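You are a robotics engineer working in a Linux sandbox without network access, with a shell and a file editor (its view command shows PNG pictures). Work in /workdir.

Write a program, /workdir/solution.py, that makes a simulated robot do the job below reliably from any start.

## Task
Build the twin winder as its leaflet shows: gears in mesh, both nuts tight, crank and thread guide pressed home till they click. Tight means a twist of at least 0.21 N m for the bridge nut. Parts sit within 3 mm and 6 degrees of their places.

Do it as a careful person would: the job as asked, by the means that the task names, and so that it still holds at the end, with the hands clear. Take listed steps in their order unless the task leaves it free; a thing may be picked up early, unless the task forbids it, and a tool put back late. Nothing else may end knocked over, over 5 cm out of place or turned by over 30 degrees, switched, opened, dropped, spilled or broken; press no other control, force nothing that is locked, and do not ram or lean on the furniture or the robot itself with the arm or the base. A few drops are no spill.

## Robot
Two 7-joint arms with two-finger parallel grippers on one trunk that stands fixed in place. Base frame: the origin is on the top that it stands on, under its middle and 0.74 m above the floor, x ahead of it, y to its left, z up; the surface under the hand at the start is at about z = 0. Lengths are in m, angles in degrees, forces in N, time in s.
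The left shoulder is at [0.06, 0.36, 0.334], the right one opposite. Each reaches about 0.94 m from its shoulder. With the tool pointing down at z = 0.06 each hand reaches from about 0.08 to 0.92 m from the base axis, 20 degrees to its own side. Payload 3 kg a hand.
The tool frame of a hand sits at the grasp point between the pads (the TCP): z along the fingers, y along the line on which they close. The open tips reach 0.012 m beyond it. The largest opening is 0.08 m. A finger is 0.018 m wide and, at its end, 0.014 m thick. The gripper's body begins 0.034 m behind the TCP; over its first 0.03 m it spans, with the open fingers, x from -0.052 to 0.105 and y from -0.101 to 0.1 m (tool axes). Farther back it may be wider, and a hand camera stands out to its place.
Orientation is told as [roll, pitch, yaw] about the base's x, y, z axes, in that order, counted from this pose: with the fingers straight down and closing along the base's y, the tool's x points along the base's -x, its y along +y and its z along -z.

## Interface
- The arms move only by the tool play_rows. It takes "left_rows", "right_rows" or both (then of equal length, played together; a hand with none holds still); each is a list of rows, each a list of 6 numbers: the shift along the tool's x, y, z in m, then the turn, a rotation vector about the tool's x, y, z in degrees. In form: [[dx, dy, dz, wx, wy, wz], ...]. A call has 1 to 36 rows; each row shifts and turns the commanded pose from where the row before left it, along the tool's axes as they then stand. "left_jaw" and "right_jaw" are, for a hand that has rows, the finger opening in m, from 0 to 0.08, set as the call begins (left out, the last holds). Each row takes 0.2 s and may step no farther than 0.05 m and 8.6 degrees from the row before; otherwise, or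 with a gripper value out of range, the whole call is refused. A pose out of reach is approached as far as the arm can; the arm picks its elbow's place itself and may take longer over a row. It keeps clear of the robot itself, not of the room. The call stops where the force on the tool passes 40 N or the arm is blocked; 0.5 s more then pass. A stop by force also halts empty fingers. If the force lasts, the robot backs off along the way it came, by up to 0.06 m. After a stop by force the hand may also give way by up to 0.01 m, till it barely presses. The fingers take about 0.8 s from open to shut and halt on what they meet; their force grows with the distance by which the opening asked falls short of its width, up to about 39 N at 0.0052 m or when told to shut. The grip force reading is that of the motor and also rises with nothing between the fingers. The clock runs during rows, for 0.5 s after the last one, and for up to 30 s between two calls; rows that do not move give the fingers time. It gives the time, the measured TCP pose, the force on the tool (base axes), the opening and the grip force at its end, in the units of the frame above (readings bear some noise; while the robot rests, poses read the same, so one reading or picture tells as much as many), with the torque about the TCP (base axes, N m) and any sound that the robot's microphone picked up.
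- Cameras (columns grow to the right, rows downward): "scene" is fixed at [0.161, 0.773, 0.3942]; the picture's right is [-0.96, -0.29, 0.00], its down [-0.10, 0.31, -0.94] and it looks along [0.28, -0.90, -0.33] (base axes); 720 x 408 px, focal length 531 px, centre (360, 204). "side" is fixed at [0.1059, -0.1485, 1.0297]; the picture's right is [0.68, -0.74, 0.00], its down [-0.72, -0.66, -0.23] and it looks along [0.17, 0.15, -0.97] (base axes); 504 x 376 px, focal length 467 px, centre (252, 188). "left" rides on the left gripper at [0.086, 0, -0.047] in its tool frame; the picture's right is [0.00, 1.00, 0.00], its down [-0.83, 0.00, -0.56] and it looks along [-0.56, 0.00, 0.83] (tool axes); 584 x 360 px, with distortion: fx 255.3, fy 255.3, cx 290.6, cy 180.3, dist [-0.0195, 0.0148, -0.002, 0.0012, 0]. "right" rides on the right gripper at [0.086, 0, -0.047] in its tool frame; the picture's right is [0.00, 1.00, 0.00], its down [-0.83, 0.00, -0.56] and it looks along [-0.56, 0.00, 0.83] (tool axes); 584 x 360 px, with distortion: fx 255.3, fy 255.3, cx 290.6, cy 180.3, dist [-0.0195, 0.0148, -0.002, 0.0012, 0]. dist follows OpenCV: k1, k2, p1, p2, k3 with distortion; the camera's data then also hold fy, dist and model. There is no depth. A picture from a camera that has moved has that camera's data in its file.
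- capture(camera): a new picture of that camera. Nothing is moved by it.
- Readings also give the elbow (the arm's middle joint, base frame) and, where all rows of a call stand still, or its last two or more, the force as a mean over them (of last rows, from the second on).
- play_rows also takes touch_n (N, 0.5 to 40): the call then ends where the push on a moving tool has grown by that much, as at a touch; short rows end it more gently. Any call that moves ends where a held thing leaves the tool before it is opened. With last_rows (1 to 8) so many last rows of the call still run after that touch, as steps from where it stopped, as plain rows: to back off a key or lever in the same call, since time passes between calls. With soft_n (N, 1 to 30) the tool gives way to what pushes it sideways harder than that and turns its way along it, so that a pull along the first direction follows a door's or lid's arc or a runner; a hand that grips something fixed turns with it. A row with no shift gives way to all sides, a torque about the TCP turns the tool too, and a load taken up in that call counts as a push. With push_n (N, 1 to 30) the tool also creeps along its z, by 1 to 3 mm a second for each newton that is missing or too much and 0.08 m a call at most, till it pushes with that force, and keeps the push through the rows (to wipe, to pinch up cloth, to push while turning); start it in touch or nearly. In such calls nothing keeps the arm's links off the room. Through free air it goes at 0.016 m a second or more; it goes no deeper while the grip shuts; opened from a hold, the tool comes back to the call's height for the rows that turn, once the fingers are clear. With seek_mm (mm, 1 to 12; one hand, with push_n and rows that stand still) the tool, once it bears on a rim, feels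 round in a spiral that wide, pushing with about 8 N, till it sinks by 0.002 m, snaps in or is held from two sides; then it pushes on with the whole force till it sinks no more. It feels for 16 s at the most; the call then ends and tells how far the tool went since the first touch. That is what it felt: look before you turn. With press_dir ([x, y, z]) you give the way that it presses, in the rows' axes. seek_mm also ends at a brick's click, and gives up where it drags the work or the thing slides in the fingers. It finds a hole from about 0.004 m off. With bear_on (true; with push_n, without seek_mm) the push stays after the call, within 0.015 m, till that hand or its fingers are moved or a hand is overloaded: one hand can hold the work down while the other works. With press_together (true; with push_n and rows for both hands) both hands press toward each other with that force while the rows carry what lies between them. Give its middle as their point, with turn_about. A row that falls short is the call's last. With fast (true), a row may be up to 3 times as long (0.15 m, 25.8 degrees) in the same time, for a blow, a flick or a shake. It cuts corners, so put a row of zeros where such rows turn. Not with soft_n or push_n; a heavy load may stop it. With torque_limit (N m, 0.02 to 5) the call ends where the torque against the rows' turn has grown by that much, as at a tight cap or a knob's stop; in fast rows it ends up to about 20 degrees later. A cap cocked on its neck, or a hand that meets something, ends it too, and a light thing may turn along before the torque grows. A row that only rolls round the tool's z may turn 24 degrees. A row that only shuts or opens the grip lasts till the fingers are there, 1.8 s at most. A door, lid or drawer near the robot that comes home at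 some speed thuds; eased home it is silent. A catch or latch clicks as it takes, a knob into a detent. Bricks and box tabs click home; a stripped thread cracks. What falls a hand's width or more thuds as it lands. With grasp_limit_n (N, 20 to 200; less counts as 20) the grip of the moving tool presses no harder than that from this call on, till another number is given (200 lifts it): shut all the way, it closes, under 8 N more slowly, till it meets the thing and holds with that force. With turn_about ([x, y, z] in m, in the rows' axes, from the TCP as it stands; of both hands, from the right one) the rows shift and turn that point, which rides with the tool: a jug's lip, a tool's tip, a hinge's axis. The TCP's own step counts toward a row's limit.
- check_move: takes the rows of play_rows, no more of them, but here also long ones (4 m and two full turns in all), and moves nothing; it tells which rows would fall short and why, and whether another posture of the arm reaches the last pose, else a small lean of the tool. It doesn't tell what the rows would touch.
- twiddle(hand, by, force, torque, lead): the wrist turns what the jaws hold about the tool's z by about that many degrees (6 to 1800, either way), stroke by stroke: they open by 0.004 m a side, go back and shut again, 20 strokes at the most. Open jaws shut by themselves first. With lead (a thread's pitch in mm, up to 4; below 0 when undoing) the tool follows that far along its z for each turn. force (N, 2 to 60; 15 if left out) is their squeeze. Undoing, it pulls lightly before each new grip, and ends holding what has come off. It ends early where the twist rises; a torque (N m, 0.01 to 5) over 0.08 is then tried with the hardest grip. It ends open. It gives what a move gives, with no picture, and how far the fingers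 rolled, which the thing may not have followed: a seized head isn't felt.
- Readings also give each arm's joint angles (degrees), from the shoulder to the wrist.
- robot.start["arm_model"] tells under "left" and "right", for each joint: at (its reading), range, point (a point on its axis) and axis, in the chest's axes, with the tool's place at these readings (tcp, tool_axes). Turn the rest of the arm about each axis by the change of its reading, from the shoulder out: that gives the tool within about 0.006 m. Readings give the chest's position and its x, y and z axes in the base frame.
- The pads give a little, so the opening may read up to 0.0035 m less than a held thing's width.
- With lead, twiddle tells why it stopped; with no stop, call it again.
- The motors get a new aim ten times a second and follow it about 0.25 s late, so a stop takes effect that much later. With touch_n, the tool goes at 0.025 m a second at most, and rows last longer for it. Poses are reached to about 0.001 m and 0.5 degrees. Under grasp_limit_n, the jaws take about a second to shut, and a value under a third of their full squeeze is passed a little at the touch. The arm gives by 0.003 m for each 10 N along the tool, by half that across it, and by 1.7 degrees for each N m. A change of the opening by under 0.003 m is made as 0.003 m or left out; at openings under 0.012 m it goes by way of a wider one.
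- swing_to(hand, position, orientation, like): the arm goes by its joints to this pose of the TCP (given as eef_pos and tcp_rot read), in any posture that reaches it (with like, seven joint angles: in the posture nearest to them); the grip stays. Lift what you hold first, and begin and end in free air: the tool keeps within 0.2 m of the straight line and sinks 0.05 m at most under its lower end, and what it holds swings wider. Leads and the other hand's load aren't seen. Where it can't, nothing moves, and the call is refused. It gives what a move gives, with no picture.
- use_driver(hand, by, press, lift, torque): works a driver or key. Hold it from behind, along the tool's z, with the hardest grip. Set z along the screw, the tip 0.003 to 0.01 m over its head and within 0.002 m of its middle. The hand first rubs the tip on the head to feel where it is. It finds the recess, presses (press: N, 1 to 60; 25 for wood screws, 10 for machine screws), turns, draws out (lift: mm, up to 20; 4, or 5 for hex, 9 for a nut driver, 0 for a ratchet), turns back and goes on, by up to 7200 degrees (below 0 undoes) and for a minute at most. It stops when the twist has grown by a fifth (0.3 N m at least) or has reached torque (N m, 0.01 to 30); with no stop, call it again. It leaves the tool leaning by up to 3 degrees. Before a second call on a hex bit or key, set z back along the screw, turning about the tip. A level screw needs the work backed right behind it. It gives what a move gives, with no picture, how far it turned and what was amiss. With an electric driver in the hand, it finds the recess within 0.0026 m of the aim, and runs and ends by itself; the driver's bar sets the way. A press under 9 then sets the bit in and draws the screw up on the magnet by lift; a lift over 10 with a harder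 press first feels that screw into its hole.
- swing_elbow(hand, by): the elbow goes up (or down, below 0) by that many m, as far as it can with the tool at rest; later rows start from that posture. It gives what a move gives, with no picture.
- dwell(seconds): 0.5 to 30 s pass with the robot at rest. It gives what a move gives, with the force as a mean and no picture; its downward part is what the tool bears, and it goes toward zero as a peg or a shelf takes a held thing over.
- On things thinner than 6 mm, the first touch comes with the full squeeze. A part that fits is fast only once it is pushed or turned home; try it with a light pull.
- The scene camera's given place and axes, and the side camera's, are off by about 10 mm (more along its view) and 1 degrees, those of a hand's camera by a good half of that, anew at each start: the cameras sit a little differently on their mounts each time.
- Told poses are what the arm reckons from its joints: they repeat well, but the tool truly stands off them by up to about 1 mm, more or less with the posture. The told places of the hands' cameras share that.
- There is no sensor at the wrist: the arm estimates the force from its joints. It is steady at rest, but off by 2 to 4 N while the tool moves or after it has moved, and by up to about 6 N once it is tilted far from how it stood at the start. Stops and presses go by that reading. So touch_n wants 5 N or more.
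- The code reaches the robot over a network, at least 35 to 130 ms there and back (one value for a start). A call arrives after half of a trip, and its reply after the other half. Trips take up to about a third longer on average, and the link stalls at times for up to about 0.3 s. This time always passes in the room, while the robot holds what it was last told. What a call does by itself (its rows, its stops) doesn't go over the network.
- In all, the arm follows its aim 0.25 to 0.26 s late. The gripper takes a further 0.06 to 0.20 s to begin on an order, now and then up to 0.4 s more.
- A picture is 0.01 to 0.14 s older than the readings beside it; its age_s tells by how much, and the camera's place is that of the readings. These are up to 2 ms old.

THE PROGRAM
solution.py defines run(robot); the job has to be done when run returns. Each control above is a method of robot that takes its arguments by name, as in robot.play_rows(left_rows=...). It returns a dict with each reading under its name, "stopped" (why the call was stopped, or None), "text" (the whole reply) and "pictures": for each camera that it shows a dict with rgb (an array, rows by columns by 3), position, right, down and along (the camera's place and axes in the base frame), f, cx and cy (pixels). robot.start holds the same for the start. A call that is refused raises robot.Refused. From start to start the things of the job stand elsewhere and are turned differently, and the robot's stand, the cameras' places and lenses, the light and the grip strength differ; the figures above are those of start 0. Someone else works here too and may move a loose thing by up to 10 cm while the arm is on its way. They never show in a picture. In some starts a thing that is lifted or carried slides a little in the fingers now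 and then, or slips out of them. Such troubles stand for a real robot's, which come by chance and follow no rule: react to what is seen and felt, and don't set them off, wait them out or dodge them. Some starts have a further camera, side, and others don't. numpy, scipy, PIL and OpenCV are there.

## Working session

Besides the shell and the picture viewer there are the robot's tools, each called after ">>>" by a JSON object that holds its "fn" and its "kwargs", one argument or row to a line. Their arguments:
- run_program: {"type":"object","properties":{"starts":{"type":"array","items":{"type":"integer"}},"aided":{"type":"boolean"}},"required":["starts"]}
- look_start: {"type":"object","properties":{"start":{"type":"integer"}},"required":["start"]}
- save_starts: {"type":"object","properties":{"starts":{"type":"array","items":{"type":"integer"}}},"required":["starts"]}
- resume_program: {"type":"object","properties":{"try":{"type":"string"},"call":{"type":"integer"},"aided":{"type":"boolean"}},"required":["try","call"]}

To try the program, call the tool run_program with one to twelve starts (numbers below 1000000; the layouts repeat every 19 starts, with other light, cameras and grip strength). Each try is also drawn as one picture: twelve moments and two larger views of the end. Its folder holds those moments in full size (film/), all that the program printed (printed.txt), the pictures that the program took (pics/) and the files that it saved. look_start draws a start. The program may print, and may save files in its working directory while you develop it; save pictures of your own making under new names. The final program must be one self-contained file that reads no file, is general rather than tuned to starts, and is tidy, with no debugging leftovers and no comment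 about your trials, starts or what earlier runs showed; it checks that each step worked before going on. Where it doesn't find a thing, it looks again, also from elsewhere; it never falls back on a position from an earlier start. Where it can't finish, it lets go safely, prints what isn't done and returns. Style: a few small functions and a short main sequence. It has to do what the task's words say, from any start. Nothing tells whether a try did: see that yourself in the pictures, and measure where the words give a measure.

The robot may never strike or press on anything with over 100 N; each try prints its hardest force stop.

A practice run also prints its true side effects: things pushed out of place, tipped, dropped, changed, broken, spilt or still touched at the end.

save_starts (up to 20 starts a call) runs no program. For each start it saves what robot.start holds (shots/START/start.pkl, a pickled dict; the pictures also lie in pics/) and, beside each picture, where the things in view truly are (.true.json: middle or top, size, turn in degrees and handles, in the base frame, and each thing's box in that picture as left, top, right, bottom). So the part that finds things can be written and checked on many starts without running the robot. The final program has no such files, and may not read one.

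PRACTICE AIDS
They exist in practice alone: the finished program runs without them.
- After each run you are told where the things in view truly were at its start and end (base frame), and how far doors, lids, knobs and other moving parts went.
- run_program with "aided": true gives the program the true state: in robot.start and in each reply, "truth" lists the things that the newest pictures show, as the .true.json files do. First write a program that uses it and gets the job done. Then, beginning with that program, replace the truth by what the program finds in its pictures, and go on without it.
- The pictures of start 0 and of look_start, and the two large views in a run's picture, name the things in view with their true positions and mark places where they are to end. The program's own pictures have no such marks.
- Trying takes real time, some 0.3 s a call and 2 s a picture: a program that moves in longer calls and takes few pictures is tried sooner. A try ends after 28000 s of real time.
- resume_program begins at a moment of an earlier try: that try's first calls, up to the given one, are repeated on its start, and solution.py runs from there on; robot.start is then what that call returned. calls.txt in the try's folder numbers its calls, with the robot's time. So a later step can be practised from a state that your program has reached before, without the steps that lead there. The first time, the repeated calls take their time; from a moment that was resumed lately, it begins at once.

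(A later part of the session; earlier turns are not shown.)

>>> {"fn": "run_program", "kwargs": {
  "starts": [35,36,39,40,41,42,43,44,45,46,47,49]
}}

```text
start 35: the program ran to its end; ended at 825 s after 400 calls; force stops 0; side effects: none; picture: runs/034_start35/film.png
truly, at the start (base frame, m): brass bush middle [0.205, 0.062, 0.018], turned 127.0 degrees; brass bush middle [0.328, 0.096, 0.018], turned -95.0 degrees; brass bush middle [0.438, 0.104, 0.018], turned 124.0 degrees; brass bush middle [0.37, 0.094, 0.018], turned 167.0 degrees; big gear middle [0.144, 0.233, 0.049], turned 134.0 degrees; spindle gear middle [0.198, -0.066, 0.042], turned 54.0 degrees; idler gear middle [0.107, 0.023, 0.025], turned -171.0 degrees; spindle gear middle [0.423, 0.182, 0.042], turned -116.0 degrees; bridge bar middle [0.415, -0.07, 0.023], turned -90.0 degrees; spacer tube middle [0.142, -0.246, 0.025], turned 20.0 degrees; red thread bobbin middle [0.245, -0.3, 0.016], turned -90.0 degrees; red thread reel middle [0.282, -0.427, 0.033], turned 58.0 degrees; spacer tube middle [0.286, -0.227, 0.025], turned 138.0 degrees; green thread bobbin middle [0.192, -0.194, 0.016], turned -118.0 degrees; green thread reel middle [0.222, -0.462, 0.015], turned 2.0 degrees; bridge nut middle [0.334, -0.234, 0.016], turned -143.0 degrees
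truly, at the end (base frame, m): brass bush middle [0.268, -0.12, 0.024], turned -63.0 degrees; brass bush middle [0.269, -0.061, 0.024], turned -73.0 degrees; brass bush middle [0.268, -0.09, 0.024], turned 63.0 degrees; brass bush middle [0.268, -0.018, 0.024], turned 152.0 degrees; big gear middle [0.268, -0.018, 0.059], turned -132.0 degrees; spindle gear middle [0.268, -0.12, 0.052], turned 89.0 degrees; idler gear middle [0.268, -0.091, 0.044], turned 139.0 degrees; spindle gear middle [0.269, -0.06, 0.052], turned -120.0 degrees; bridge bar middle [0.423, -0.07, 0.023], turned -90.0 degrees; spacer tube middle [0.269, 0.03, 0.041], turned -9.0 degrees; red thread bobbin middle [0.245, -0.3, 0.016], turned -90.0 degrees; red thread reel middle [0.282, -0.427, 0.033], turned 58.0 degrees; spacer tube middle [0.268, -0.17, 0.041], turned 139.0 degrees; green thread bobbin middle [0.192, -0.194, 0.016], turned -118.0 degrees; green thread reel middle [0.222, -0.462, 0.015], turned 2.0 degrees; bridge nut middle [0.334, -0.234, 0.016], turned -143.0 degrees
Setback: the bush has slipped.
Setback: the bar has slipped.
Setback: the bar has slipped.
Setback: the bar is out of reach.
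Setback: the bar is out of reach.
Setback: the bar is out of reach.
Setback: the bar is out of reach.
Setback: the bar is out of reach.
Setback: the bar is out of reach.
Stopped: the bar could not be fitted.

start 36: the program ran to its end; ended at 1447 s after 556 calls; force stops 0; side effects: none; picture: runs/034_start36/film.png
truly, at the start (base frame, m): brass bush middle [0.256, 0.32, 0.018], turned 167.0 degrees; brass bush middle [0.305, 0.224, 0.018], turned -94.0 degrees; brass bush middle [0.396, 0.211, 0.018], turned -108.0 degrees; brass bush middle [0.36, -0.132, 0.018], turned 179.0 degrees; big gear middle [0.315, 0.343, 0.049], turned -87.0 degrees; spindle gear middle [0.103, 0.18, 0.033], turned 52.0 degrees; idler gear middle [0.167, 0.048, 0.034], turned 2.0 degrees; spindle gear middle [0.455, 0.284, 0.033], turned -5.0 degrees; bridge bar middle [0.415, 0.03, 0.023], turned -90.0 degrees; spacer tube middle [0.131, -0.135, 0.016], turned 165.0 degrees; red thread bobbin middle [0.245, -0.2, 0.016], turned -90.0 degrees; red thread reel middle [0.2, -0.265, 0.033], turned -90.0 degrees; spacer tube middle [0.33, -0.186, 0.025], turned 173.0 degrees; green thread bobbin middle [0.088, -0.224, 0.007], turned -42.0 degrees; green thread reel middle [0.204, -0.372, 0.015], turned 7.0 degrees; bridge nut middle [0.241, -0.144, 0.016], turned -98.0 degrees
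truly, at the end (base frame, m): brass bush middle [0.268, 0.01, 0.024], turned 70.0 degrees; brass bush middle [0.268, -0.019, 0.024], turned -80.0 degrees; brass bush middle [0.268, 0.04, 0.024], turned 177.0 degrees; brass bush middle [0.268, 0.082, 0.024], turned -151.0 degrees; big gear middle [0.268, 0.082, 0.059], turned 36.0 degrees; spindle gear middle [0.267, -0.019, 0.052], turned 0.0 degrees; idler gear middle [0.267, 0.01, 0.044], turned -20.0 degrees; spindle gear middle [0.268, 0.04, 0.052], turned -61.0 degrees; bridge bar middle [0.268, 0.03, 0.061], turned -90.0 degrees; spacer tube middle [0.267, -0.07, 0.041], turned 14.0 degrees; red thread bobbin middle [0.268, 0.04, 0.074], turned -13.0 degrees; red thread reel middle [0.327, 0.04, 0.049], turned -165.0 degrees; spacer tube middle [0.267, 0.13, 0.041], turned -157.0 degrees; green thread bobbin middle [0.267, -0.02, 0.074], turned -175.0 degrees; green thread reel middle [0.328, -0.02, 0.049], turned 61.0 degrees; bridge nut middle [0.267, -0.07, 0.072], turned -83.0 degrees
The winder is built.

start 39: the program ran to its end; ended at 1453 s after 570 calls; force stops 7, the hardest at 82 N; side effects: none; picture: runs/034_start39/film.png
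truly, at the start (base frame, m): brass bush middle [0.127, 0.193, 0.009], turned -65.0 degrees; brass bush middle [0.406, 0.132, 0.018], turned -83.0 degrees; brass bush middle [0.422, 0.083, 0.018], turned 74.0 degrees; brass bush middle [0.315, 0.127, 0.018], turned 14.0 degrees; big gear middle [0.212, 0.27, 0.049], turned -84.0 degrees; spindle gear middle [0.325, 0.213, 0.042], turned -25.0 degrees; idler gear middle [0.115, 0.084, 0.025], turned 174.0 degrees; spindle gear middle [0.432, 0.229, 0.042], turned 130.0 degrees; bridge bar middle [0.415, -0.07, 0.023], turned -90.0 degrees; spacer tube middle [0.097, -0.128, 0.016], turned 117.0 degrees; red thread bobbin middle [0.245, -0.3, 0.016], turned -90.0 degrees; red thread reel middle [0.212, -0.413, 0.033], turned 4.0 degrees; spacer tube middle [0.295, -0.283, 0.025], turned 44.0 degrees; green thread bobbin middle [0.18, -0.086, 0.016], turned -113.0 degrees; green thread reel middle [0.27, -0.365, 0.033], turned -90.0 degrees; bridge nut middle [0.31, -0.235, 0.016], turned -90.0 degrees
truly, at the end (base frame, m): brass bush middle [0.267, -0.12, 0.024], turned 25.0 degrees; brass bush middle [0.268, -0.089, 0.024], turned -68.0 degrees; brass bush middle [0.268, -0.059, 0.024], turned -17.0 degrees; brass bush middle [0.268, -0.017, 0.024], turned -46.0 degrees; big gear middle [0.268, -0.019, 0.059], turned 156.0 degrees; spindle gear middle [0.267, -0.059, 0.052], turned 150.0 degrees; idler gear middle [0.268, -0.09, 0.044], turned -141.0 degrees; spindle gear middle [0.267, -0.12, 0.052], turned 90.0 degrees; bridge bar middle [0.267, -0.07, 0.061], turned -90.0 degrees; spacer tube middle [0.267, 0.03, 0.041], turned 134.0 degrees; red thread bobbin middle [0.267, -0.059, 0.074], turned 13.0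 degrees; red thread reel middle [0.327, -0.059, 0.049], turned -70.0 degrees; spacer tube middle [0.267, -0.169, 0.041], turned -136.0 degrees; green thread bobbin middle [0.267, -0.12, 0.074], turned -129.0 degrees; green thread reel middle [0.327, -0.12, 0.049], turned 2.0 degrees; bridge nut middle [0.267, 0.031, 0.072], turned -172.0 degrees
Setback: the fingers did not close on the nut.
The winder is built.

start 40: the program ran to its end; ended at 1404 s after 541 calls; force stops 1, the hardest at 78 N; side effects: none; picture: runs/034_start40/film.png
truly, at the start (base frame, m): brass bush middle [0.244, 0.044, 0.018], turned 140.0 degrees; brass bush middle [0.484, 0.204, 0.018], turned 130.0 degrees; brass bush middle [0.297, 0.148, 0.018], turned 36.0 degrees; brass bush middle [0.425, -0.142, 0.018], turned -48.0 degrees; big gear middle [0.163, 0.228, 0.04], turned 89.0 degrees; spindle gear middle [0.383, 0.318, 0.042], turned 52.0 degrees; idler gear middle [0.14, 0.128, 0.025], turned -56.0 degrees; spindle gear middle [0.452, 0.286, 0.042], turned 78.0 degrees; bridge bar middle [0.465, -0.02, 0.023], turned -90.0 degrees; spacer tube middle [0.212, -0.037, 0.025], turned -25.0 degrees; red thread bobbin middle [0.295, -0.25, 0.016], turned -90.0 degrees; red thread reel middle [0.25, -0.315, 0.033], turned -90.0 degrees; spacer tube middle [0.261, -0.185, 0.025], turned -113.0 degrees; green thread bobbin middle [0.183, -0.281, 0.012], turned -177.0 degrees; green thread reel middle [0.32, -0.371, 0.033], turned 111.0 degrees; bridge nut middle [0.356, -0.213, 0.016], turned -166.0 degrees
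truly, at the end (base frame, m): brass bush middle [0.317, 0.033, 0.024], turned 132.0 degrees; brass bush middle [0.318, -0.009, 0.024], turned -95.0 degrees; brass bush middle [0.318, -0.04, 0.024], turned 14.0 degrees; brass bush middle [0.318, -0.069, 0.024], turned 90.0 degrees; big gear middle [0.317, 0.031, 0.059], turned 108.0 degrees; spindle gear middle [0.318, -0.07, 0.052], turned 150.0 degrees; idler gear middle [0.318, -0.039, 0.044], turned -22.0 degrees; spindle gear middle [0.318, -0.009, 0.052], turned 152.0 degrees; bridge bar middle [0.318, -0.02, 0.061], turned -90.0 degrees; spacer tube middle [0.318, 0.081, 0.041], turned -115.0 degrees; red thread bobbin middle [0.318, -0.009, 0.074], turned 150.0 degrees; red thread reel middle [0.377, -0.009, 0.049], turned -89.0 degrees; spacer tube middle [0.317, -0.12, 0.041], turned -37.0 degrees; green thread bobbin middle [0.318, -0.07, 0.074], turned 110.0 degrees; green thread reel middle [0.377, -0.069, 0.049], turned -7.0 degrees; bridge nut middle [0.317, -0.119, 0.072], turned -170.0 degrees
Setback: the spacer is not where it was.
The winder is built.

start 41: the program ran to its end; ended at 1578 s after 666 calls; force stops 0; side effects: none; picture: runs/034_start41/film.png
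truly, at the start (base frame, m): brass bush middle [0.362, 0.304, 0.018], turned 78.0 degrees; brass bush middle [0.363, 0.125, 0.018], turned 36.0 degrees; brass bush middle [0.452, 0.146, 0.018], turned -68.0 degrees; brass bush middle [0.494, 0.184, 0.018], turned 3.0 degrees; big gear middle [0.199, 0.083, 0.049], turned -76.0 degrees; spindle gear middle [0.184, 0.178, 0.033], turned 154.0 degrees; idler gear middle [0.17, 0.279, 0.025], turned 139.0 degrees; spindle gear middle [0.497, 0.244, 0.042], turned 51.0 degrees; bridge bar middle [0.465, -0.02, 0.023], turned -90.0 degrees; spacer tube middle [0.202, -0.109, 0.025], turned 109.0 degrees; red thread bobbin middle [0.295, -0.25, 0.016], turned -90.0 degrees; red thread reel middle [0.268, -0.32, 0.033], turned -114.0 degrees; spacer tube middle [0.281, -0.165, 0.025], turned 145.0 degrees; green thread bobbin middle [0.068, -0.214, 0.007], turned 29.0 degrees; green thread reel middle [0.273, -0.417, 0.015], turned 5.0 degrees; bridge nut middle [0.36, -0.234, 0.016], turned -13.0 degrees
truly, at the end (base frame, m): brass bush middle [0.317, -0.069, 0.024], turned 153.0 degrees; brass bush middle [0.318, 0.033, 0.024], turned 93.0 degrees; brass bush middle [0.318, -0.04, 0.024], turned 21.0 degrees; brass bush middle [0.318, -0.009, 0.024], turned 168.0 degrees; big gear middle [0.318, 0.031, 0.059], turned -60.0 degrees; spindle gear middle [0.317, -0.069, 0.052], turned 150.0 degrees; idler gear middle [0.318, -0.039, 0.044], turned -163.0 degrees; spindle gear middle [0.318, -0.009, 0.052], turned 92.0 degrees; bridge bar middle [0.317, -0.02, 0.061], turned -90.0 degrees; spacer tube middle [0.317, -0.119, 0.041], turned 169.0 degrees; red thread bobbin middle [0.318, -0.009, 0.074], turned -75.0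 degrees; red thread reel middle [0.378, -0.01, 0.049], turned -39.0 degrees; spacer tube middle [0.317, 0.081, 0.041], turned 100.0 degrees; green thread bobbin middle [0.317, -0.069, 0.074], turned -106.0 degrees; green thread reel middle [0.377, -0.07, 0.049], turned 120.0 degrees; bridge nut middle [0.318, 0.081, 0.072], turned -139.0 degrees
Setback: the guide does not go in.
The winder is built.

start 42: the program ran to its end; ended at 1841 s after 882 calls; force stops 0; side effects: none; picture: runs/034_start42/film.png
truly, at the start (base frame, m): brass bush middle [0.233, 0.077, 0.018], turned 97.0 degrees; brass bush middle [0.491, 0.118, 0.018], turned -135.0 degrees; brass bush middle [0.32, 0.162, 0.018], turned 76.0 degrees; brass bush middle [0.426, 0.158, 0.018], turned -78.0 degrees; big gear middle [0.162, 0.228, 0.037], turned 22.0 degrees; spindle gear middle [0.383, 0.266, 0.042], turned 22.0 degrees; idler gear middle [0.179, 0.095, 0.025], turned 18.0 degrees; spindle gear middle [0.498, 0.27, 0.042], turned -118.0 degrees; bridge bar middle [0.465, -0.02, 0.023], turned -90.0 degrees; spacer tube middle [0.109, -0.059, 0.016], turned -127.0 degrees; red thread bobbin middle [0.295, -0.25, 0.016], turned -90.0 degrees; red thread reel middle [0.295, -0.327, 0.033], turned 12.0 degrees; spacer tube middle [0.289, -0.169, 0.025], turned -61.0 degrees; green thread bobbin middle [0.183, -0.316, 0.012], turned 78.0 degrees; green thread reel middle [0.298, -0.405, 0.024], turned -108.0 degrees; bridge nut middle [0.369, -0.221, 0.016], turned 159.0 degrees
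truly, at the end (base frame, m): brass bush middle [0.317, -0.069, 0.024], turned 157.0 degrees; brass bush middle [0.318, -0.009, 0.024], turned -81.0 degrees; brass bush middle [0.318, -0.04, 0.024], turned 124.0 degrees; brass bush middle [0.318, 0.033, 0.024], turned -151.0 degrees; big gear middle [0.318, 0.033, 0.059], turned 120.0 degrees; spindle gear middle [0.318, -0.069, 0.052], turned 180.0 degrees; idler gear middle [0.317, -0.04, 0.044], turned 60.0 degrees; spindle gear middle [0.318, -0.009, 0.052], turned -90.0 degrees; bridge bar middle [0.318, -0.019, 0.061], turned -90.0 degrees; spacer tube middle [0.317, 0.08, 0.041], turned 172.0 degrees; red thread bobbin middle [0.295, -0.25, 0.016], turned -90.0 degrees; red thread reel middle [0.295, -0.327, 0.033], turned 12.0 degrees; spacer tube middle [0.317, -0.12, 0.041], turned 29.0 degrees; green thread bobbin middle [0.181, -0.316, 0.012], turned 77.0 degrees; green thread reel middle [0.298, -0.405, 0.024], turned -108.0 degrees; bridge nut middle [0.317, 0.081, 0.072], turned 98.0 degrees
Setback: the nut has slipped.
Setback: the guide does not go in.
Setback: the guide is not to be seen.
Setback: the guide is not where it was.
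Setback: the guide is not to be seen.
Setback: the guide is not to be seen.
Setback: the guide is not to be seen.
Setback: the guide is not to be seen.
Setback: the guide is not to be seen.
Stopped: the guide could not be fitted.

start 43: the program ran to its end; ended at 1564 s after 611 calls; force stops 0; side effects: none; picture: runs/034_start43/film.png
truly, at the start (base frame, m): brass bush middle [0.348, 0.17, 0.018], turned -98.0 degrees; brass bush middle [0.329, 0.058, 0.018], turned -80.0 degrees; brass bush middle [0.287, 0.074, 0.018], turned 170.0 degrees; brass bush middle [0.248, 0.101, 0.018], turned -12.0 degrees; big gear middle [0.18, -0.101, 0.049], turned 5.0 degrees; spindle gear middle [0.202, 0.176, 0.042], turned 155.0 degrees; idler gear middle [0.097, -0.093, 0.025], turned 25.0 degrees; spindle gear middle [0.448, 0.159, 0.042], turned -77.0 degrees; bridge bar middle [0.415, -0.12, 0.023], turned -90.0 degrees; spacer tube middle [0.164, -0.452, 0.025], turned -6.0 degrees; red thread bobbin middle [0.245, -0.35, 0.016], turned -90.0 degrees; red thread reel middle [0.213, -0.42, 0.033], turned 151.0 degrees; spacer tube middle [0.335, -0.332, 0.025], turned -106.0 degrees; green thread bobbin middle [0.055, -0.221, 0.007], turned 26.0 degrees; green thread reel middle [0.268, -0.516, 0.015], turned 172.0 degrees; bridge nut middle [0.256, -0.3, 0.016], turned 130.0 degrees
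truly, at the end (base frame, m): brass bush middle [0.267, -0.14, 0.024], turned -105.0 degrees; brass bush middle [0.267, -0.109, 0.024], turned -141.0 degrees; brass bush middle [0.268, -0.169, 0.024], turned 123.0 degrees; brass bush middle [0.267, -0.068, 0.024], turned 16.0 degrees; big gear middle [0.267, -0.069, 0.059], turned 167.0 degrees; spindle gear middle [0.268, -0.169, 0.052], turned 153.0 degrees; idler gear middle [0.267, -0.14, 0.044], turned 19.0 degrees; spindle gear middle [0.267, -0.11, 0.052], turned -90.0 degrees; bridge bar middle [0.268, -0.12, 0.061], turned -90.0 degrees; spacer tube middle [0.267, -0.019, 0.041], turned 114.0 degrees; red thread bobbin middle [0.267, -0.109, 0.074], turned 33.0 degrees; red thread reel middle [0.328, -0.11, 0.049], turned 76.0 degrees; spacer tube middle [0.267, -0.219, 0.041], turned 135.0 degrees; green thread bobbin middle [0.268, -0.169, 0.074], turned -109.0 degrees; green thread reel middle [0.328, -0.17, 0.049], turned 90.0 degrees; bridge nut middle [0.267, -0.02, 0.072], turned -23.0 degrees
Setback: the fingers did not close on the nut.
Setback: the crank is not where it was.
The winder is built.

start 44: the program ran to its end; ended at 1411 s after 568 calls; force stops 0; side effects: none; picture: runs/034_start44/film.png
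truly, at the start (base frame, m): brass bush middle [0.092, 0.12, 0.009], turned 70.0 degrees; brass bush middle [0.438, 0.155, 0.018], turned -18.0 degrees; brass bush middle [0.424, 0.091, 0.018], turned 113.0 degrees; brass bush middle [0.479, 0.14, 0.018], turned 63.0 degrees; big gear middle [0.246, 0.184, 0.046], turned 28.0 degrees; spindle gear middle [0.17, 0.239, 0.033], turned 21.0 degrees; idler gear middle [0.247, 0.3, 0.034], turned -177.0 degrees; spindle gear middle [0.531, 0.232, 0.01], turned 107.0 degrees; bridge bar middle [0.465, -0.02, 0.023], turned -90.0 degrees; spacer tube middle [0.24, -0.065, 0.025], turned 109.0 degrees; red thread bobbin middle [0.295, -0.25, 0.016], turned -90.0 degrees; red thread reel middle [0.31, -0.413, 0.015], turned 177.0 degrees; spacer tube middle [0.295, -0.185, 0.025], turned -90.0 degrees; green thread bobbin middle [0.139, -0.202, 0.007], turned 4.0 degrees; green thread reel middle [0.32, -0.315, 0.033], turned -90.0 degrees; bridge nut middle [0.36, -0.185, 0.016], turned -90.0 degrees
truly, at the end (base frame, m): brass bush middle [0.318, -0.069, 0.024], turned 85.0 degrees; brass bush middle [0.318, 0.033, 0.024], turned -70.0 degrees; brass bush middle [0.318, -0.04, 0.024], turned 143.0 degrees; brass bush middle [0.318, -0.009, 0.024], turned 94.0 degrees; big gear middle [0.318, 0.031, 0.059], turned -6.0 degrees; spindle gear middle [0.317, -0.069, 0.052], turned 89.0 degrees; idler gear middle [0.318, -0.04, 0.044], turned -82.0 degrees; spindle gear middle [0.317, -0.009, 0.052], turned -21.0 degrees; bridge bar middle [0.318, -0.02, 0.061], turned -90.0 degrees; spacer tube middle [0.317, 0.081, 0.041], turned 3.0 degrees; red thread bobbin middle [0.317, -0.009, 0.074], turned -15.0 degrees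; red thread reel middle [0.377, -0.01, 0.049], turned -121.0 degrees; spacer tube middle [0.317, -0.119, 0.041], turned 15.0 degrees; green thread bobbin middle [0.317, -0.069, 0.074], turned 79.0 degrees; green thread reel middle [0.377, -0.07, 0.049], turned 136.0 degrees; bridge nut middle [0.318, 0.081, 0.072], turned 175.0 degrees
Setback: the bush is not where it was.
The winder is built.

start 45: the program ran to its end; ended at 1459 s after 578 calls; force stops 0; side effects: none; picture: runs/034_start45/film.png
truly, at the start (base frame, m): brass bush middle [0.197, 0.108, 0.018], turned 95.0 degrees; brass bush middle [0.29, 0.195, 0.018], turned -90.0 degrees; brass bush middle [0.424, 0.122, 0.018], turned 170.0 degrees; brass bush middle [0.398, 0.247, 0.018], turned 91.0 degrees; big gear middle [0.144, 0.228, 0.04], turned -2.0 degrees; spindle gear middle [0.227, 0.323, 0.042], turned 161.0 degrees; idler gear middle [0.392, 0.329, 0.034], turned 80.0 degrees; spindle gear middle [0.45, 0.35, 0.042], turned -154.0 degrees; bridge bar middle [0.465, 0.03, 0.023], turned -90.0 degrees; spacer tube middle [0.166, -0.241, 0.009], turned 87.0 degrees; red thread bobbin middle [0.295, -0.2, 0.016], turned -90.0 degrees; red thread reel middle [0.271, -0.311, 0.033], turned 71.0 degrees; spacer tube middle [0.28, -0.162, 0.025], turned -80.0 degrees; green thread bobbin middle [0.124, -0.088, 0.007], turned -85.0 degrees; green thread reel middle [0.32, -0.265, 0.033], turned -90.0 degrees; bridge nut middle [0.36, -0.135, 0.016], turned -90.0 degrees
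truly, at the end (base frame, m): brass bush middle [0.318, 0.082, 0.024], turned -16.0 degrees; brass bush middle [0.318, 0.04, 0.024], turned -120.0 degrees; brass bush middle [0.317, -0.019, 0.024], turned 135.0 degrees; brass bush middle [0.318, 0.01, 0.024], turned 60.0 degrees; big gear middle [0.318, 0.082, 0.059], turned 96.0 degrees; spindle gear middle [0.318, 0.04, 0.052], turned -122.0 degrees; idler gear middle [0.318, 0.01, 0.044], turned 40.0 degrees; spindle gear middle [0.317, -0.02, 0.052], turned -124.0 degrees; bridge bar middle [0.319, 0.031, 0.061], turned -90.0 degrees; spacer tube middle [0.317, -0.07, 0.041], turned -155.0 degrees; red thread bobbin middle [0.318, 0.04, 0.074], turned -148.0 degrees; red thread reel middle [0.378, 0.04, 0.049], turned 176.0 degrees; spacer tube middle [0.318, 0.13, 0.041], turned -79.0 degrees; green thread bobbin middle [0.317, -0.019, 0.074], turned 127.0 degrees; green thread reel middle [0.378, -0.02, 0.049], turned -90.0 degrees; bridge nut middle [0.318, -0.07, 0.072], turned -30.0 degrees
Setback: the nut has slipped.
Setback: the red reel has slipped.
Setback: the crank is not where it was.
The winder is built.

start 46: the program ran to its end; ended at 1717 s after 720 calls; force stops 4, the hardest at 61 N; side effects: none; picture: runs/034_start46/film.png
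truly, at the start (base frame, m): brass bush middle [0.381, 0.3, 0.018], turned 66.0 degrees; brass bush middle [0.351, 0.131, 0.018], turned -86.0 degrees; brass bush middle [0.428, 0.164, 0.018], turned -124.0 degrees; brass bush middle [0.344, 0.164, 0.018], turned 50.0 degrees; big gear middle [0.184, 0.244, 0.04], turned -80.0 degrees; spindle gear middle [0.304, 0.316, 0.042], turned -29.0 degrees; idler gear middle [0.176, 0.004, 0.025], turned 127.0 degrees; spindle gear middle [0.472, 0.245, 0.042], turned -25.0 degrees; bridge bar middle [0.465, -0.02, 0.023], turned -90.0 degrees; spacer tube middle [0.093, -0.118, 0.016], turned 143.0 degrees; red thread bobbin middle [0.295, -0.25, 0.016], turned -90.0 degrees; red thread reel middle [0.275, -0.31, 0.033], turned -114.0 degrees; spacer tube middle [0.275, -0.192, 0.025], turned 154.0 degrees; green thread bobbin middle [0.123, -0.07, 0.007], turned 99.0 degrees; green thread reel middle [0.269, -0.377, 0.033], turned -108.0 degrees; bridge nut middle [0.36, -0.185, 0.016], turned -90.0 degrees
truly, at the end (base frame, m): brass bush middle [0.317, -0.009, 0.024], turned 65.0 degrees; brass bush middle [0.317, -0.039, 0.024], turned -63.0 degrees; brass bush middle [0.317, -0.069, 0.024], turned -36.0 degrees; brass bush middle [0.317, 0.033, 0.024], turned 49.0 degrees; big gear middle [0.317, 0.032, 0.059], turned 24.0 degrees; spindle gear middle [0.317, -0.069, 0.052], turned 58.0 degrees; idler gear middle [0.317, -0.039, 0.044], turned -59.0 degrees; spindle gear middle [0.317, -0.009, 0.052], turned -31.0 degrees; bridge bar middle [0.317, -0.019, 0.061], turned -90.0 degrees; spacer tube middle [0.317, 0.08, 0.041], turned -164.0 degrees; red thread bobbin middle [0.317, -0.009, 0.074], turned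 179.0 degrees; red thread reel middle [0.377, -0.01, 0.049], turned -159.0 degrees; spacer tube middle [0.317, -0.119, 0.041], turned -101.0 degrees; green thread bobbin middle [0.318, -0.069, 0.074], turned -111.0 degrees; green thread reel middle [0.378, -0.07, 0.049], turned -2.0 degrees; bridge nut middle [0.317, -0.119, 0.072], turned -47.0 degrees
Setback: the bush is not where it was.
Setback: the spacer has slipped.
Setback: the nut has slipped.
Setback: the fingers did not get round the crank.
Setback: the fingers did not get round the crank.
Setback: the fingers did not get round the crank.
The winder is built.

start 47: the program ran to its end; ended at 1350 s after 515 calls; force stops 1, the hardest at 48 N; side effects: none; picture: runs/034_start47/film.png
truly, at the start (base frame, m): brass bush middle [0.085, 0.133, 0.009], turned -119.0 degrees; brass bush middle [0.386, 0.155, 0.018], turned 95.0 degrees; brass bush middle [0.328, 0.182, 0.018], turned -116.0 degrees; brass bush middle [0.448, 0.172, 0.018], turned -84.0 degrees; big gear middle [0.144, 0.125, 0.04], turned -1.0 degrees; spindle gear middle [0.42, 0.306, 0.042], turned 60.0 degrees; idler gear middle [0.326, 0.291, 0.034], turned -176.0 degrees; spindle gear middle [0.489, 0.235, 0.042], turned 173.0 degrees; bridge bar middle [0.465, -0.02, 0.023], turned -90.0 degrees; spacer tube middle [0.162, -0.163, 0.016], turned -129.0 degrees; red thread bobbin middle [0.295, -0.25, 0.016], turned -90.0 degrees; red thread reel middle [0.296, -0.367, 0.033], turned 36.0 degrees; spacer tube middle [0.319, -0.193, 0.025], turned 147.0 degrees; green thread bobbin middle [0.192, -0.28, 0.016], turned -155.0 degrees; green thread reel middle [0.32, -0.315, 0.033], turned -90.0 degrees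; bridge nut middle [0.377, -0.187, 0.016], turned 3.0 degrees
truly, at the end (base frame, m): brass bush middle [0.318, 0.033, 0.024], turned 36.0 degrees; brass bush middle [0.318, -0.069, 0.024], turned 176.0 degrees; brass bush middle [0.317, -0.039, 0.024], turned -83.0 degrees; big gear middle [0.318, 0.032, 0.059], turned -25.0 degrees; spindle gear middle [0.317, -0.069, 0.052], turned 150.0 degrees; idler gear middle [0.317, -0.039, 0.044], turned -140.0 degrees; spindle gear middle [0.317, -0.009, 0.052], turned 58.0 degrees; bridge bar middle [0.317, -0.019, 0.061], turned -90.0 degrees; spacer tube middle [0.317, 0.081, 0.041], turned -159.0 degrees; red thread bobbin middle [0.317, -0.009, 0.074], turned -150.0 degrees; red thread reel middle [0.378, -0.01, 0.049], turned 66.0 degrees; spacer tube middle [0.317, -0.12, 0.041], turned 147.0 degrees; green thread bobbin middle [0.317, -0.069, 0.074], turned 113.0 degrees; green thread reel middle [0.377, -0.07, 0.049], turned 104.0 degrees; bridge nut middle [0.317, -0.119, 0.072], turned 20.0 degrees; bridge nut middle [0.317, 0.081, 0.072], turned 166.0 degrees
Setback: the guide is not where it was.
Setback: there is no room for the fingers at the crank.
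The winder is built.

start 49: the program ran to its end; ended at 1643 s after 660 calls; force stops 1, the hardest at 50 N; side effects: none; picture: runs/034_start49/film.png
truly, at the start (base frame, m): brass bush middle [0.124, 0.221, 0.008], turned 90.0 degrees; brass bush middle [0.296, 0.098, 0.018], turned -127.0 degrees; brass bush middle [0.373, 0.057, 0.018], turned 120.0 degrees; brass bush middle [0.341, 0.134, 0.018], turned -126.0 degrees; big gear middle [0.121, 0.128, 0.04], turned 57.0 degrees; spindle gear middle [0.376, 0.232, 0.042], turned 132.0 degrees; idler gear middle [0.24, 0.227, 0.03], turned -132.0 degrees; spindle gear middle [0.427, 0.165, 0.042], turned -50.0 degrees; bridge bar middle [0.415, -0.07, 0.023], turned -90.0 degrees; spacer tube middle [0.084, -0.158, 0.016], turned 110.0 degrees; red thread bobbin middle [0.245, -0.3, 0.016], turned -90.0 degrees; red thread reel middle [0.271, -0.471, 0.015], turned 175.0 degrees; spacer tube middle [0.222, -0.249, 0.025], turned -67.0 degrees; green thread bobbin middle [0.042, -0.12, 0.007], turned -165.0 degrees; green thread reel middle [0.215, -0.388, 0.033], turned -10.0 degrees; bridge nut middle [0.303, -0.277, 0.016], turned 2.0 degrees
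truly, at the end (base frame, m): brass bush middle [0.267, -0.017, 0.024], turned 120.0 degrees; brass bush middle [0.267, -0.119, 0.024], turned -112.0 degrees; brass bush middle [0.267, -0.09, 0.024], turned 150.0 degrees; brass bush middle [0.267, -0.059, 0.024], turned -140.0 degrees; big gear middle [0.268, -0.017, 0.059], turned 40.0 degrees; spindle gear middle [0.267, -0.119, 0.052], turned 86.0 degrees; idler gear middle [0.267, -0.09, 0.044], turned 5.0 degrees; spindle gear middle [0.267, -0.059, 0.052], turned 141.0 degrees; bridge bar middle [0.268, -0.069, 0.061], turned -90.0 degrees; spacer tube middle [0.267, 0.031, 0.041], turned 170.0 degrees; red thread bobbin middle [0.268, -0.059, 0.074], turned -2.0 degrees; red thread reel middle [0.327, -0.06, 0.049], turned 48.0 degrees; spacer tube middle [0.267, -0.169, 0.041], turned -136.0 degrees; green thread bobbin middle [0.267, -0.119, 0.074], turned 60.0 degrees; green thread reel middle [0.327, -0.12, 0.049], turned -85.0 degrees; bridge nut middle [0.267, 0.031, 0.072], turned -165.0 degrees
Setback: the bush is not where it was.
Setback: the spacer has slipped.
The winder is built.
```

```bash
cd /workdir; for s in 39 40 46 47 49; do echo "## $s"; ./lg $s 034 | grep -n -B1 "40 N" | sed 's/(the readings.*//' | cut -c1-330; done
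```

```text
## 39
408- #334 t822.4 w2060 play_ l {touch_n: 9, left_jaw: 0.042} [268.1 30.4 85. ] F [0.0, 1.9, -0.4] gap 42.1 
409: #335 t823.3 w2064 twidd l {by: 480, force: 40, lead: 1.25, torque: 0.26} [267.3 30.7 85.2] F [-0.2, 2.7, -0.2] gap 28.1 | stopped: the force on the tool passed its limit at 40 N 
--
412- #338 t827.0 w2075 play_ l {touch_n: 9, left_jaw: 0.042} [267.9 30.1 85.1] F [0.4, 1.9, -0.3] gap 42.1 
413: #339 t827.9 w2079 twidd l {by: 480, force: 40, lead: 1.25, torque: 0.26} [267.3 30.3 85.1] F [0.0, 2.4, 0.5] gap 28.1 | stopped: the force on the tool passed its limit at 40 N 
--
418- #344 t834.1 w2097 play_ l {touch_n: 9, left_jaw: 0.042} [267.9 29.9 85.1] F [-0.5, 1.1, -0.1] gap 42.1 
419: #345 t835.1 w2101 twidd l {by: 480, force: 40, lead: 1.25, torque: 0.26} [266.7 30.4 85.4] F [0.2, 1.8, -0.7] gap 28.1 | stopped: the force on the tool passed its limit at 40 N 
## 40
## 46
## 47
## 49
```

```bash
cd /workdir && ./lg 35 034 | awk '/^plan bar/{f=1} f' | head -62 | sed 's/ w[0-9]* / /' | grep -v "swing" | cut -c1-220
```

```text
plan bar [415. -70. 19.] 0 seat 0 5.0 left slant 13 12 at [ -1. -20. 13.] 46 [ 61 13 -8 128 -16 31 -21]
 #300 t582.2 play_ l {left_jaw: 0.046} [406.9 -89.5 68.6] F [-0.3, 1.5, 1.0] gap 46.2 
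 locate 0.81 [-0.19 -0.44 0.03] [-0.02 -0. 0.05]
 #302 t584.9 play_ l {touch_n: 9} [414.7 -90.3 30.9] F [-0.9, 1.3, 0.5] gap 46.2 
 #303 t586.5 play_ l {left_jaw: 0.0} [414.8 -90.4 30.9] F [-0.5, 1.1, 0.7] gap 32.4 
 #304 t588.4 play_ l [414.9 -89.6 158.8] F [0.1, 1.8, -1.2] gap 0.0 STOP 8: the held thing left the tool
SETBACK the bar has slipped
 #305 t589.8 play_ l [402.5 -89.8 211.9] F [-0.4, 1.6, 0.1] gap 0.0 
on mate 0.22 [-0.27 0.05 7.08] 6
found bar [415.76 -72.55 19.54 0.04 -0.01 1.09] 0.8281515962225929
plan bar [416. -73. 20.] 0 seat 0 14.1 left slant 19 19 at [-1. 31. 13.] 46 [ 48 6 0 145 0 8 -42]
 #320 t619.2 play_ l {left_jaw: 0.046} [406.9 -32.1 67.8] F [-1.5, 2.3, -0.2] gap 46.0 
 locate 0.75 [-0.45 0.37 0.06] [-0.02 0. -0.1 ]
 #322 t621.8 play_ l {touch_n: 9} [414.5 -40.9 32. ] F [-0.4, 2.6, 1.4] gap 46.0 
 #323 t623.2 play_ l {left_jaw: 0.0} [414.4 -40.8 31.9] F [-0.2, 2.9, 1.5] gap 32.0 
 #324 t624.9 play_ l [414.1 -40.8 136.9] F [-0.3, 0.7, -1.5] gap 0.0 STOP 6: the held thing left the tool
SETBACK the bar has slipped
 #325 t626.3 play_ l [401.7 -27.1 189. ] F [-1.6, 0.6, -0.6] gap 0.0 
on mate 0.2 [0.97 0.88 8.96] 4
found bar [423.55 -69.98 19.63 0.01 -0.01 0.61] 0.7948923813611677
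SETBACK the bar is out of reach
on mate 0.19 [0. 0.7 5. ] 5
found bar [423.19 -70.14 19.61 -0.02 0. 0.65] 0.8164762686032304
SETBACK the bar is out of reach
on mate 0.2 [0.32 0.12 7.37] 5
found bar [423.3 -70.26 19.6 0.03 0. 0.61] 0.8194833672859534
SETBACK the bar is out of reach
on mate 0.19 [0.01 0.1 7.44] 5
found bar [423.32 -70.12 19.46 0.03 0.01 0.59] 0.8175995850118329
SETBACK the bar is out of reach
```

```bash
cd /workdir && for s in 39 40 46 47 49; do echo "## $s"; grep -v "^[0-9]* [0-9.]* s [a-z_]*$" runs/034_start$s/calls.txt | head -5 | cut -c1-200; done; ./lg 39 034 | grep "twidd" | sed 's/{by.*0.26}//; s/(the readings.*//; s/stopped: the//' | cut -c1-170; ./lg 40 034 | grep -o "STOP [0-9]*:.*\|stopped:.*" | sed 's/STOP [0-9]*//; s/[-0-9.]\+/N/g' | sort | uniq -c | cut -c1-250
```

```text
## 39
## 40
## 46
## 47
## 49
 #323 t673.5 w1597 twidd l  [267.5 30.6 82.8] F [-0.2, 0.6, -0.3] gap 45.4 fingers rolled: 480.0 | strokes: 5 -29.3
 #325 t706.0 w1705 twidd l  [267.6 30. 83.7] F [0.0, 1.0, -1.7] gap 45.0 fingers rolled: 480.0 | strokes: 4 -135.2
 #327 t747.4 w1825 twidd l  [267.3 30.1 83.9] F [-0.5, 1.4, -1.5] gap 45.0 fingers rolled: 480.0 | strokes: 4 -78.5
 #329 t780.4 w1932 twidd l  [267.4 30.8 84.5] F [0.7, 1.6, 0.2] gap 45.0 fingers rolled: 480.0 | strokes: 4 -180.1
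 #331 t818.7 w2052 twidd l  [267.4 31. 85.4] F [-0.2, 2.6, -0.6] gap 45.0 fingers rolled: 229.0 | strokes: 4 |  twist at the wrist rose to the torque asked for -41.5
 #333 t821.1 w2057 twidd l  [267.2 30.5 85.3] F [-1.8, 2.9, 1.8] gap 28.1 |  force on the tool passed its limit at 49 N 
 #335 t823.3 w2064 twidd l  [267.3 30.7 85.2] F [-0.2, 2.7, -0.2] gap 28.1 |  force on the tool passed its limit at 40 N 
 #337 t825.7 w2072 twidd l  [267.2 30.2 85.2] F [0.6, 2.6, -0.2] gap 28.1 |  force on the tool passed its limit at 45 N 
 #339 t827.9 w2079 twidd l  [267.3 30.3 85.1] F [0.0, 2.4, 0.5] gap 28.1 |  force on the tool passed its limit at 40 N 
 #341 t830.4 w2086 twidd l  [266.9 30.7 85.2] F [0.3, 1.2, -0.6] gap 28.1 |  force on the tool passed its limit at 46 N 
 #343 t832.8 w2094 twidd l  [266.9 30.3 85.1] F [0.4, 1.2, -0.7] gap 28.1 |  force on the tool passed its limit at 82 N 
 #345 t835.1 w2101 twidd l  [266.7 30.4 85.4] F [0.2, 1.8, -0.7] gap 28.1 |  force on the tool passed its limit at 40 N 
 #347 t848.5 w2151 twidd l  [267.1 31.1 85.1] F [0.5, 1.1, -0.3] gap 44.3 | fingers rolled: 2.0 | strokes: 2 |  twist at the wrist rose to the torque asked for -43.9
 #394 t967.5 w2422 twidd l  [ 267.8 -168.8 84.1] F [0.5, 1.5, -0.6] gap 44.6 | fingers rolled: 480.0 | strokes: 4 -77.6
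 #396 t999.5 w2562 twidd l  [ 266.9 -168.9 83.2] F [-0.7, 2.0, -0.5] gap 44.3 | fingers rolled: 480.0 | strokes: 4 -182.7
 #398 t1039.7 w2674 twidd l  [ 267.2 -169.2 83.4] F [0.3, 2.2, -0.6] gap 44.3 | fingers rolled: 480.0 | strokes: 4 -127.4
 #400 t1080.0 w2792 twidd l  [ 267.1 -168.9 83.8] F [-0.3, 0.4, 0.4] gap 44.3 | fingers rolled: 480.0 | strokes: 4 -73.9
 #402 t1107.8 w2882 twidd l  [ 267.2 -168.9 85.3] F [-1.1, 1.5, -0.9] gap 44.3 | fingers rolled: 236.0 | strokes: 4 |  twist at the wrist rose to the torque asked for -84
 #404 t1121.5 w2929 twidd l  [ 267.8 -169. 85.2] F [-0.7, 1.3, 0.4] gap 44.3 | fingers rolled: 1.0 | strokes: 2 |  twist at the wrist rose to the torque asked for -86.6
      1 : the force on the tool passed its limit at N N (the readings are from after the stop)
     38 : touch
      4 stopped: the twist at the wrist rose to the torque asked for N
```

```bash
cd /workdir && ls && wc -l src/*.py && cat mk && cat s_dev.py
```

```text
__pycache__
cache
cal004.pkl
colours.pkl
data.py
dev0.py
dv.py
ed.py
fake.py
harness.py
hs
ins
k_seat_old.py
lg
lgs
meas.py
mk
nutlib.py
pics
pl
runs
s_dev.py
s_test1.py
s_test2.py
s_test3.py
shots
sm
smoke.py
solution.py
src
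src_old1
src_old2
src_old3
src_old4
start0
t1.py
t10.py
t11.py
t12.py
t13.py
t14.py
t15.py
t16.py
t17.py
t18.py
t19.py
t2.py
t20.py
t21.py
t22.py
t23.py
t24.py
t25.py
t26.py
t27.py
t28.py
t29.py
t2b.py
t3.py
t30.py
t31.py
t32.py
t33.py
t34.py
t35.py
t36.py
t37.py
t38.py
t39.py
t4.py
t5.py
t6.py
t7.py
t8.py
t9.py
v
   61 src/a_geom.py
  134 src/b_shape.py
   96 src/c_kit.py
  206 src/d_see.py
  141 src/f_arm.py
   94 src/g_robot.py
  119 src/h_bench.py
  173 src/i_survey.py
  250 src/j_plan.py
  142 src/k_hold.py
  133 src/l_seat.py
   87 src/m_main.py
 1636 total
#!/usr/bin/env python3
"builds the self-contained solution from src"
import glob,re,sys
s=''.join(open(f).read() for f in sorted(glob.glob('/workdir/src/*.py')))
out=[]
for l in s.split('\n'):
    if re.match(r'\s*(log|shot|keep|checkpoint)\(|\s*best=\(cost',l): continue
    out.append(re.sub(r'; (log\(|missing\[0\]\.score).*','',l))
s='\n'.join(out).replace('def __init__(self, kind, place=None)','def __init__(self, kind, place)')
compile(s,'solution','exec')
assert not re.search(r'(?<![.\w])(log|shot|keep|checkpoint|P)\(',s)
open(sys.argv[1] if len(sys.argv)>1 else '/workdir/solution.py','w').write(s)
print(len(out),'lines; over 120 columns:',sum(len(l)>120 for l in out))
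import sys
sys.path.insert(0,'/workdir')
from harness import *
def run(robot):
    bench=begin(robot)
    try:
        for part in bench.parts:
            if not part.fitted: install(bench, part)
        print("The winder is built.")
    except (Setback, robot.Refused) as trouble:
        print(f"Stopped: {trouble}.")
    with contextlib.suppress(Setback, robot.Refused):
        recover(bench)
        for arm in bench.arms: bench.park(arm)
```

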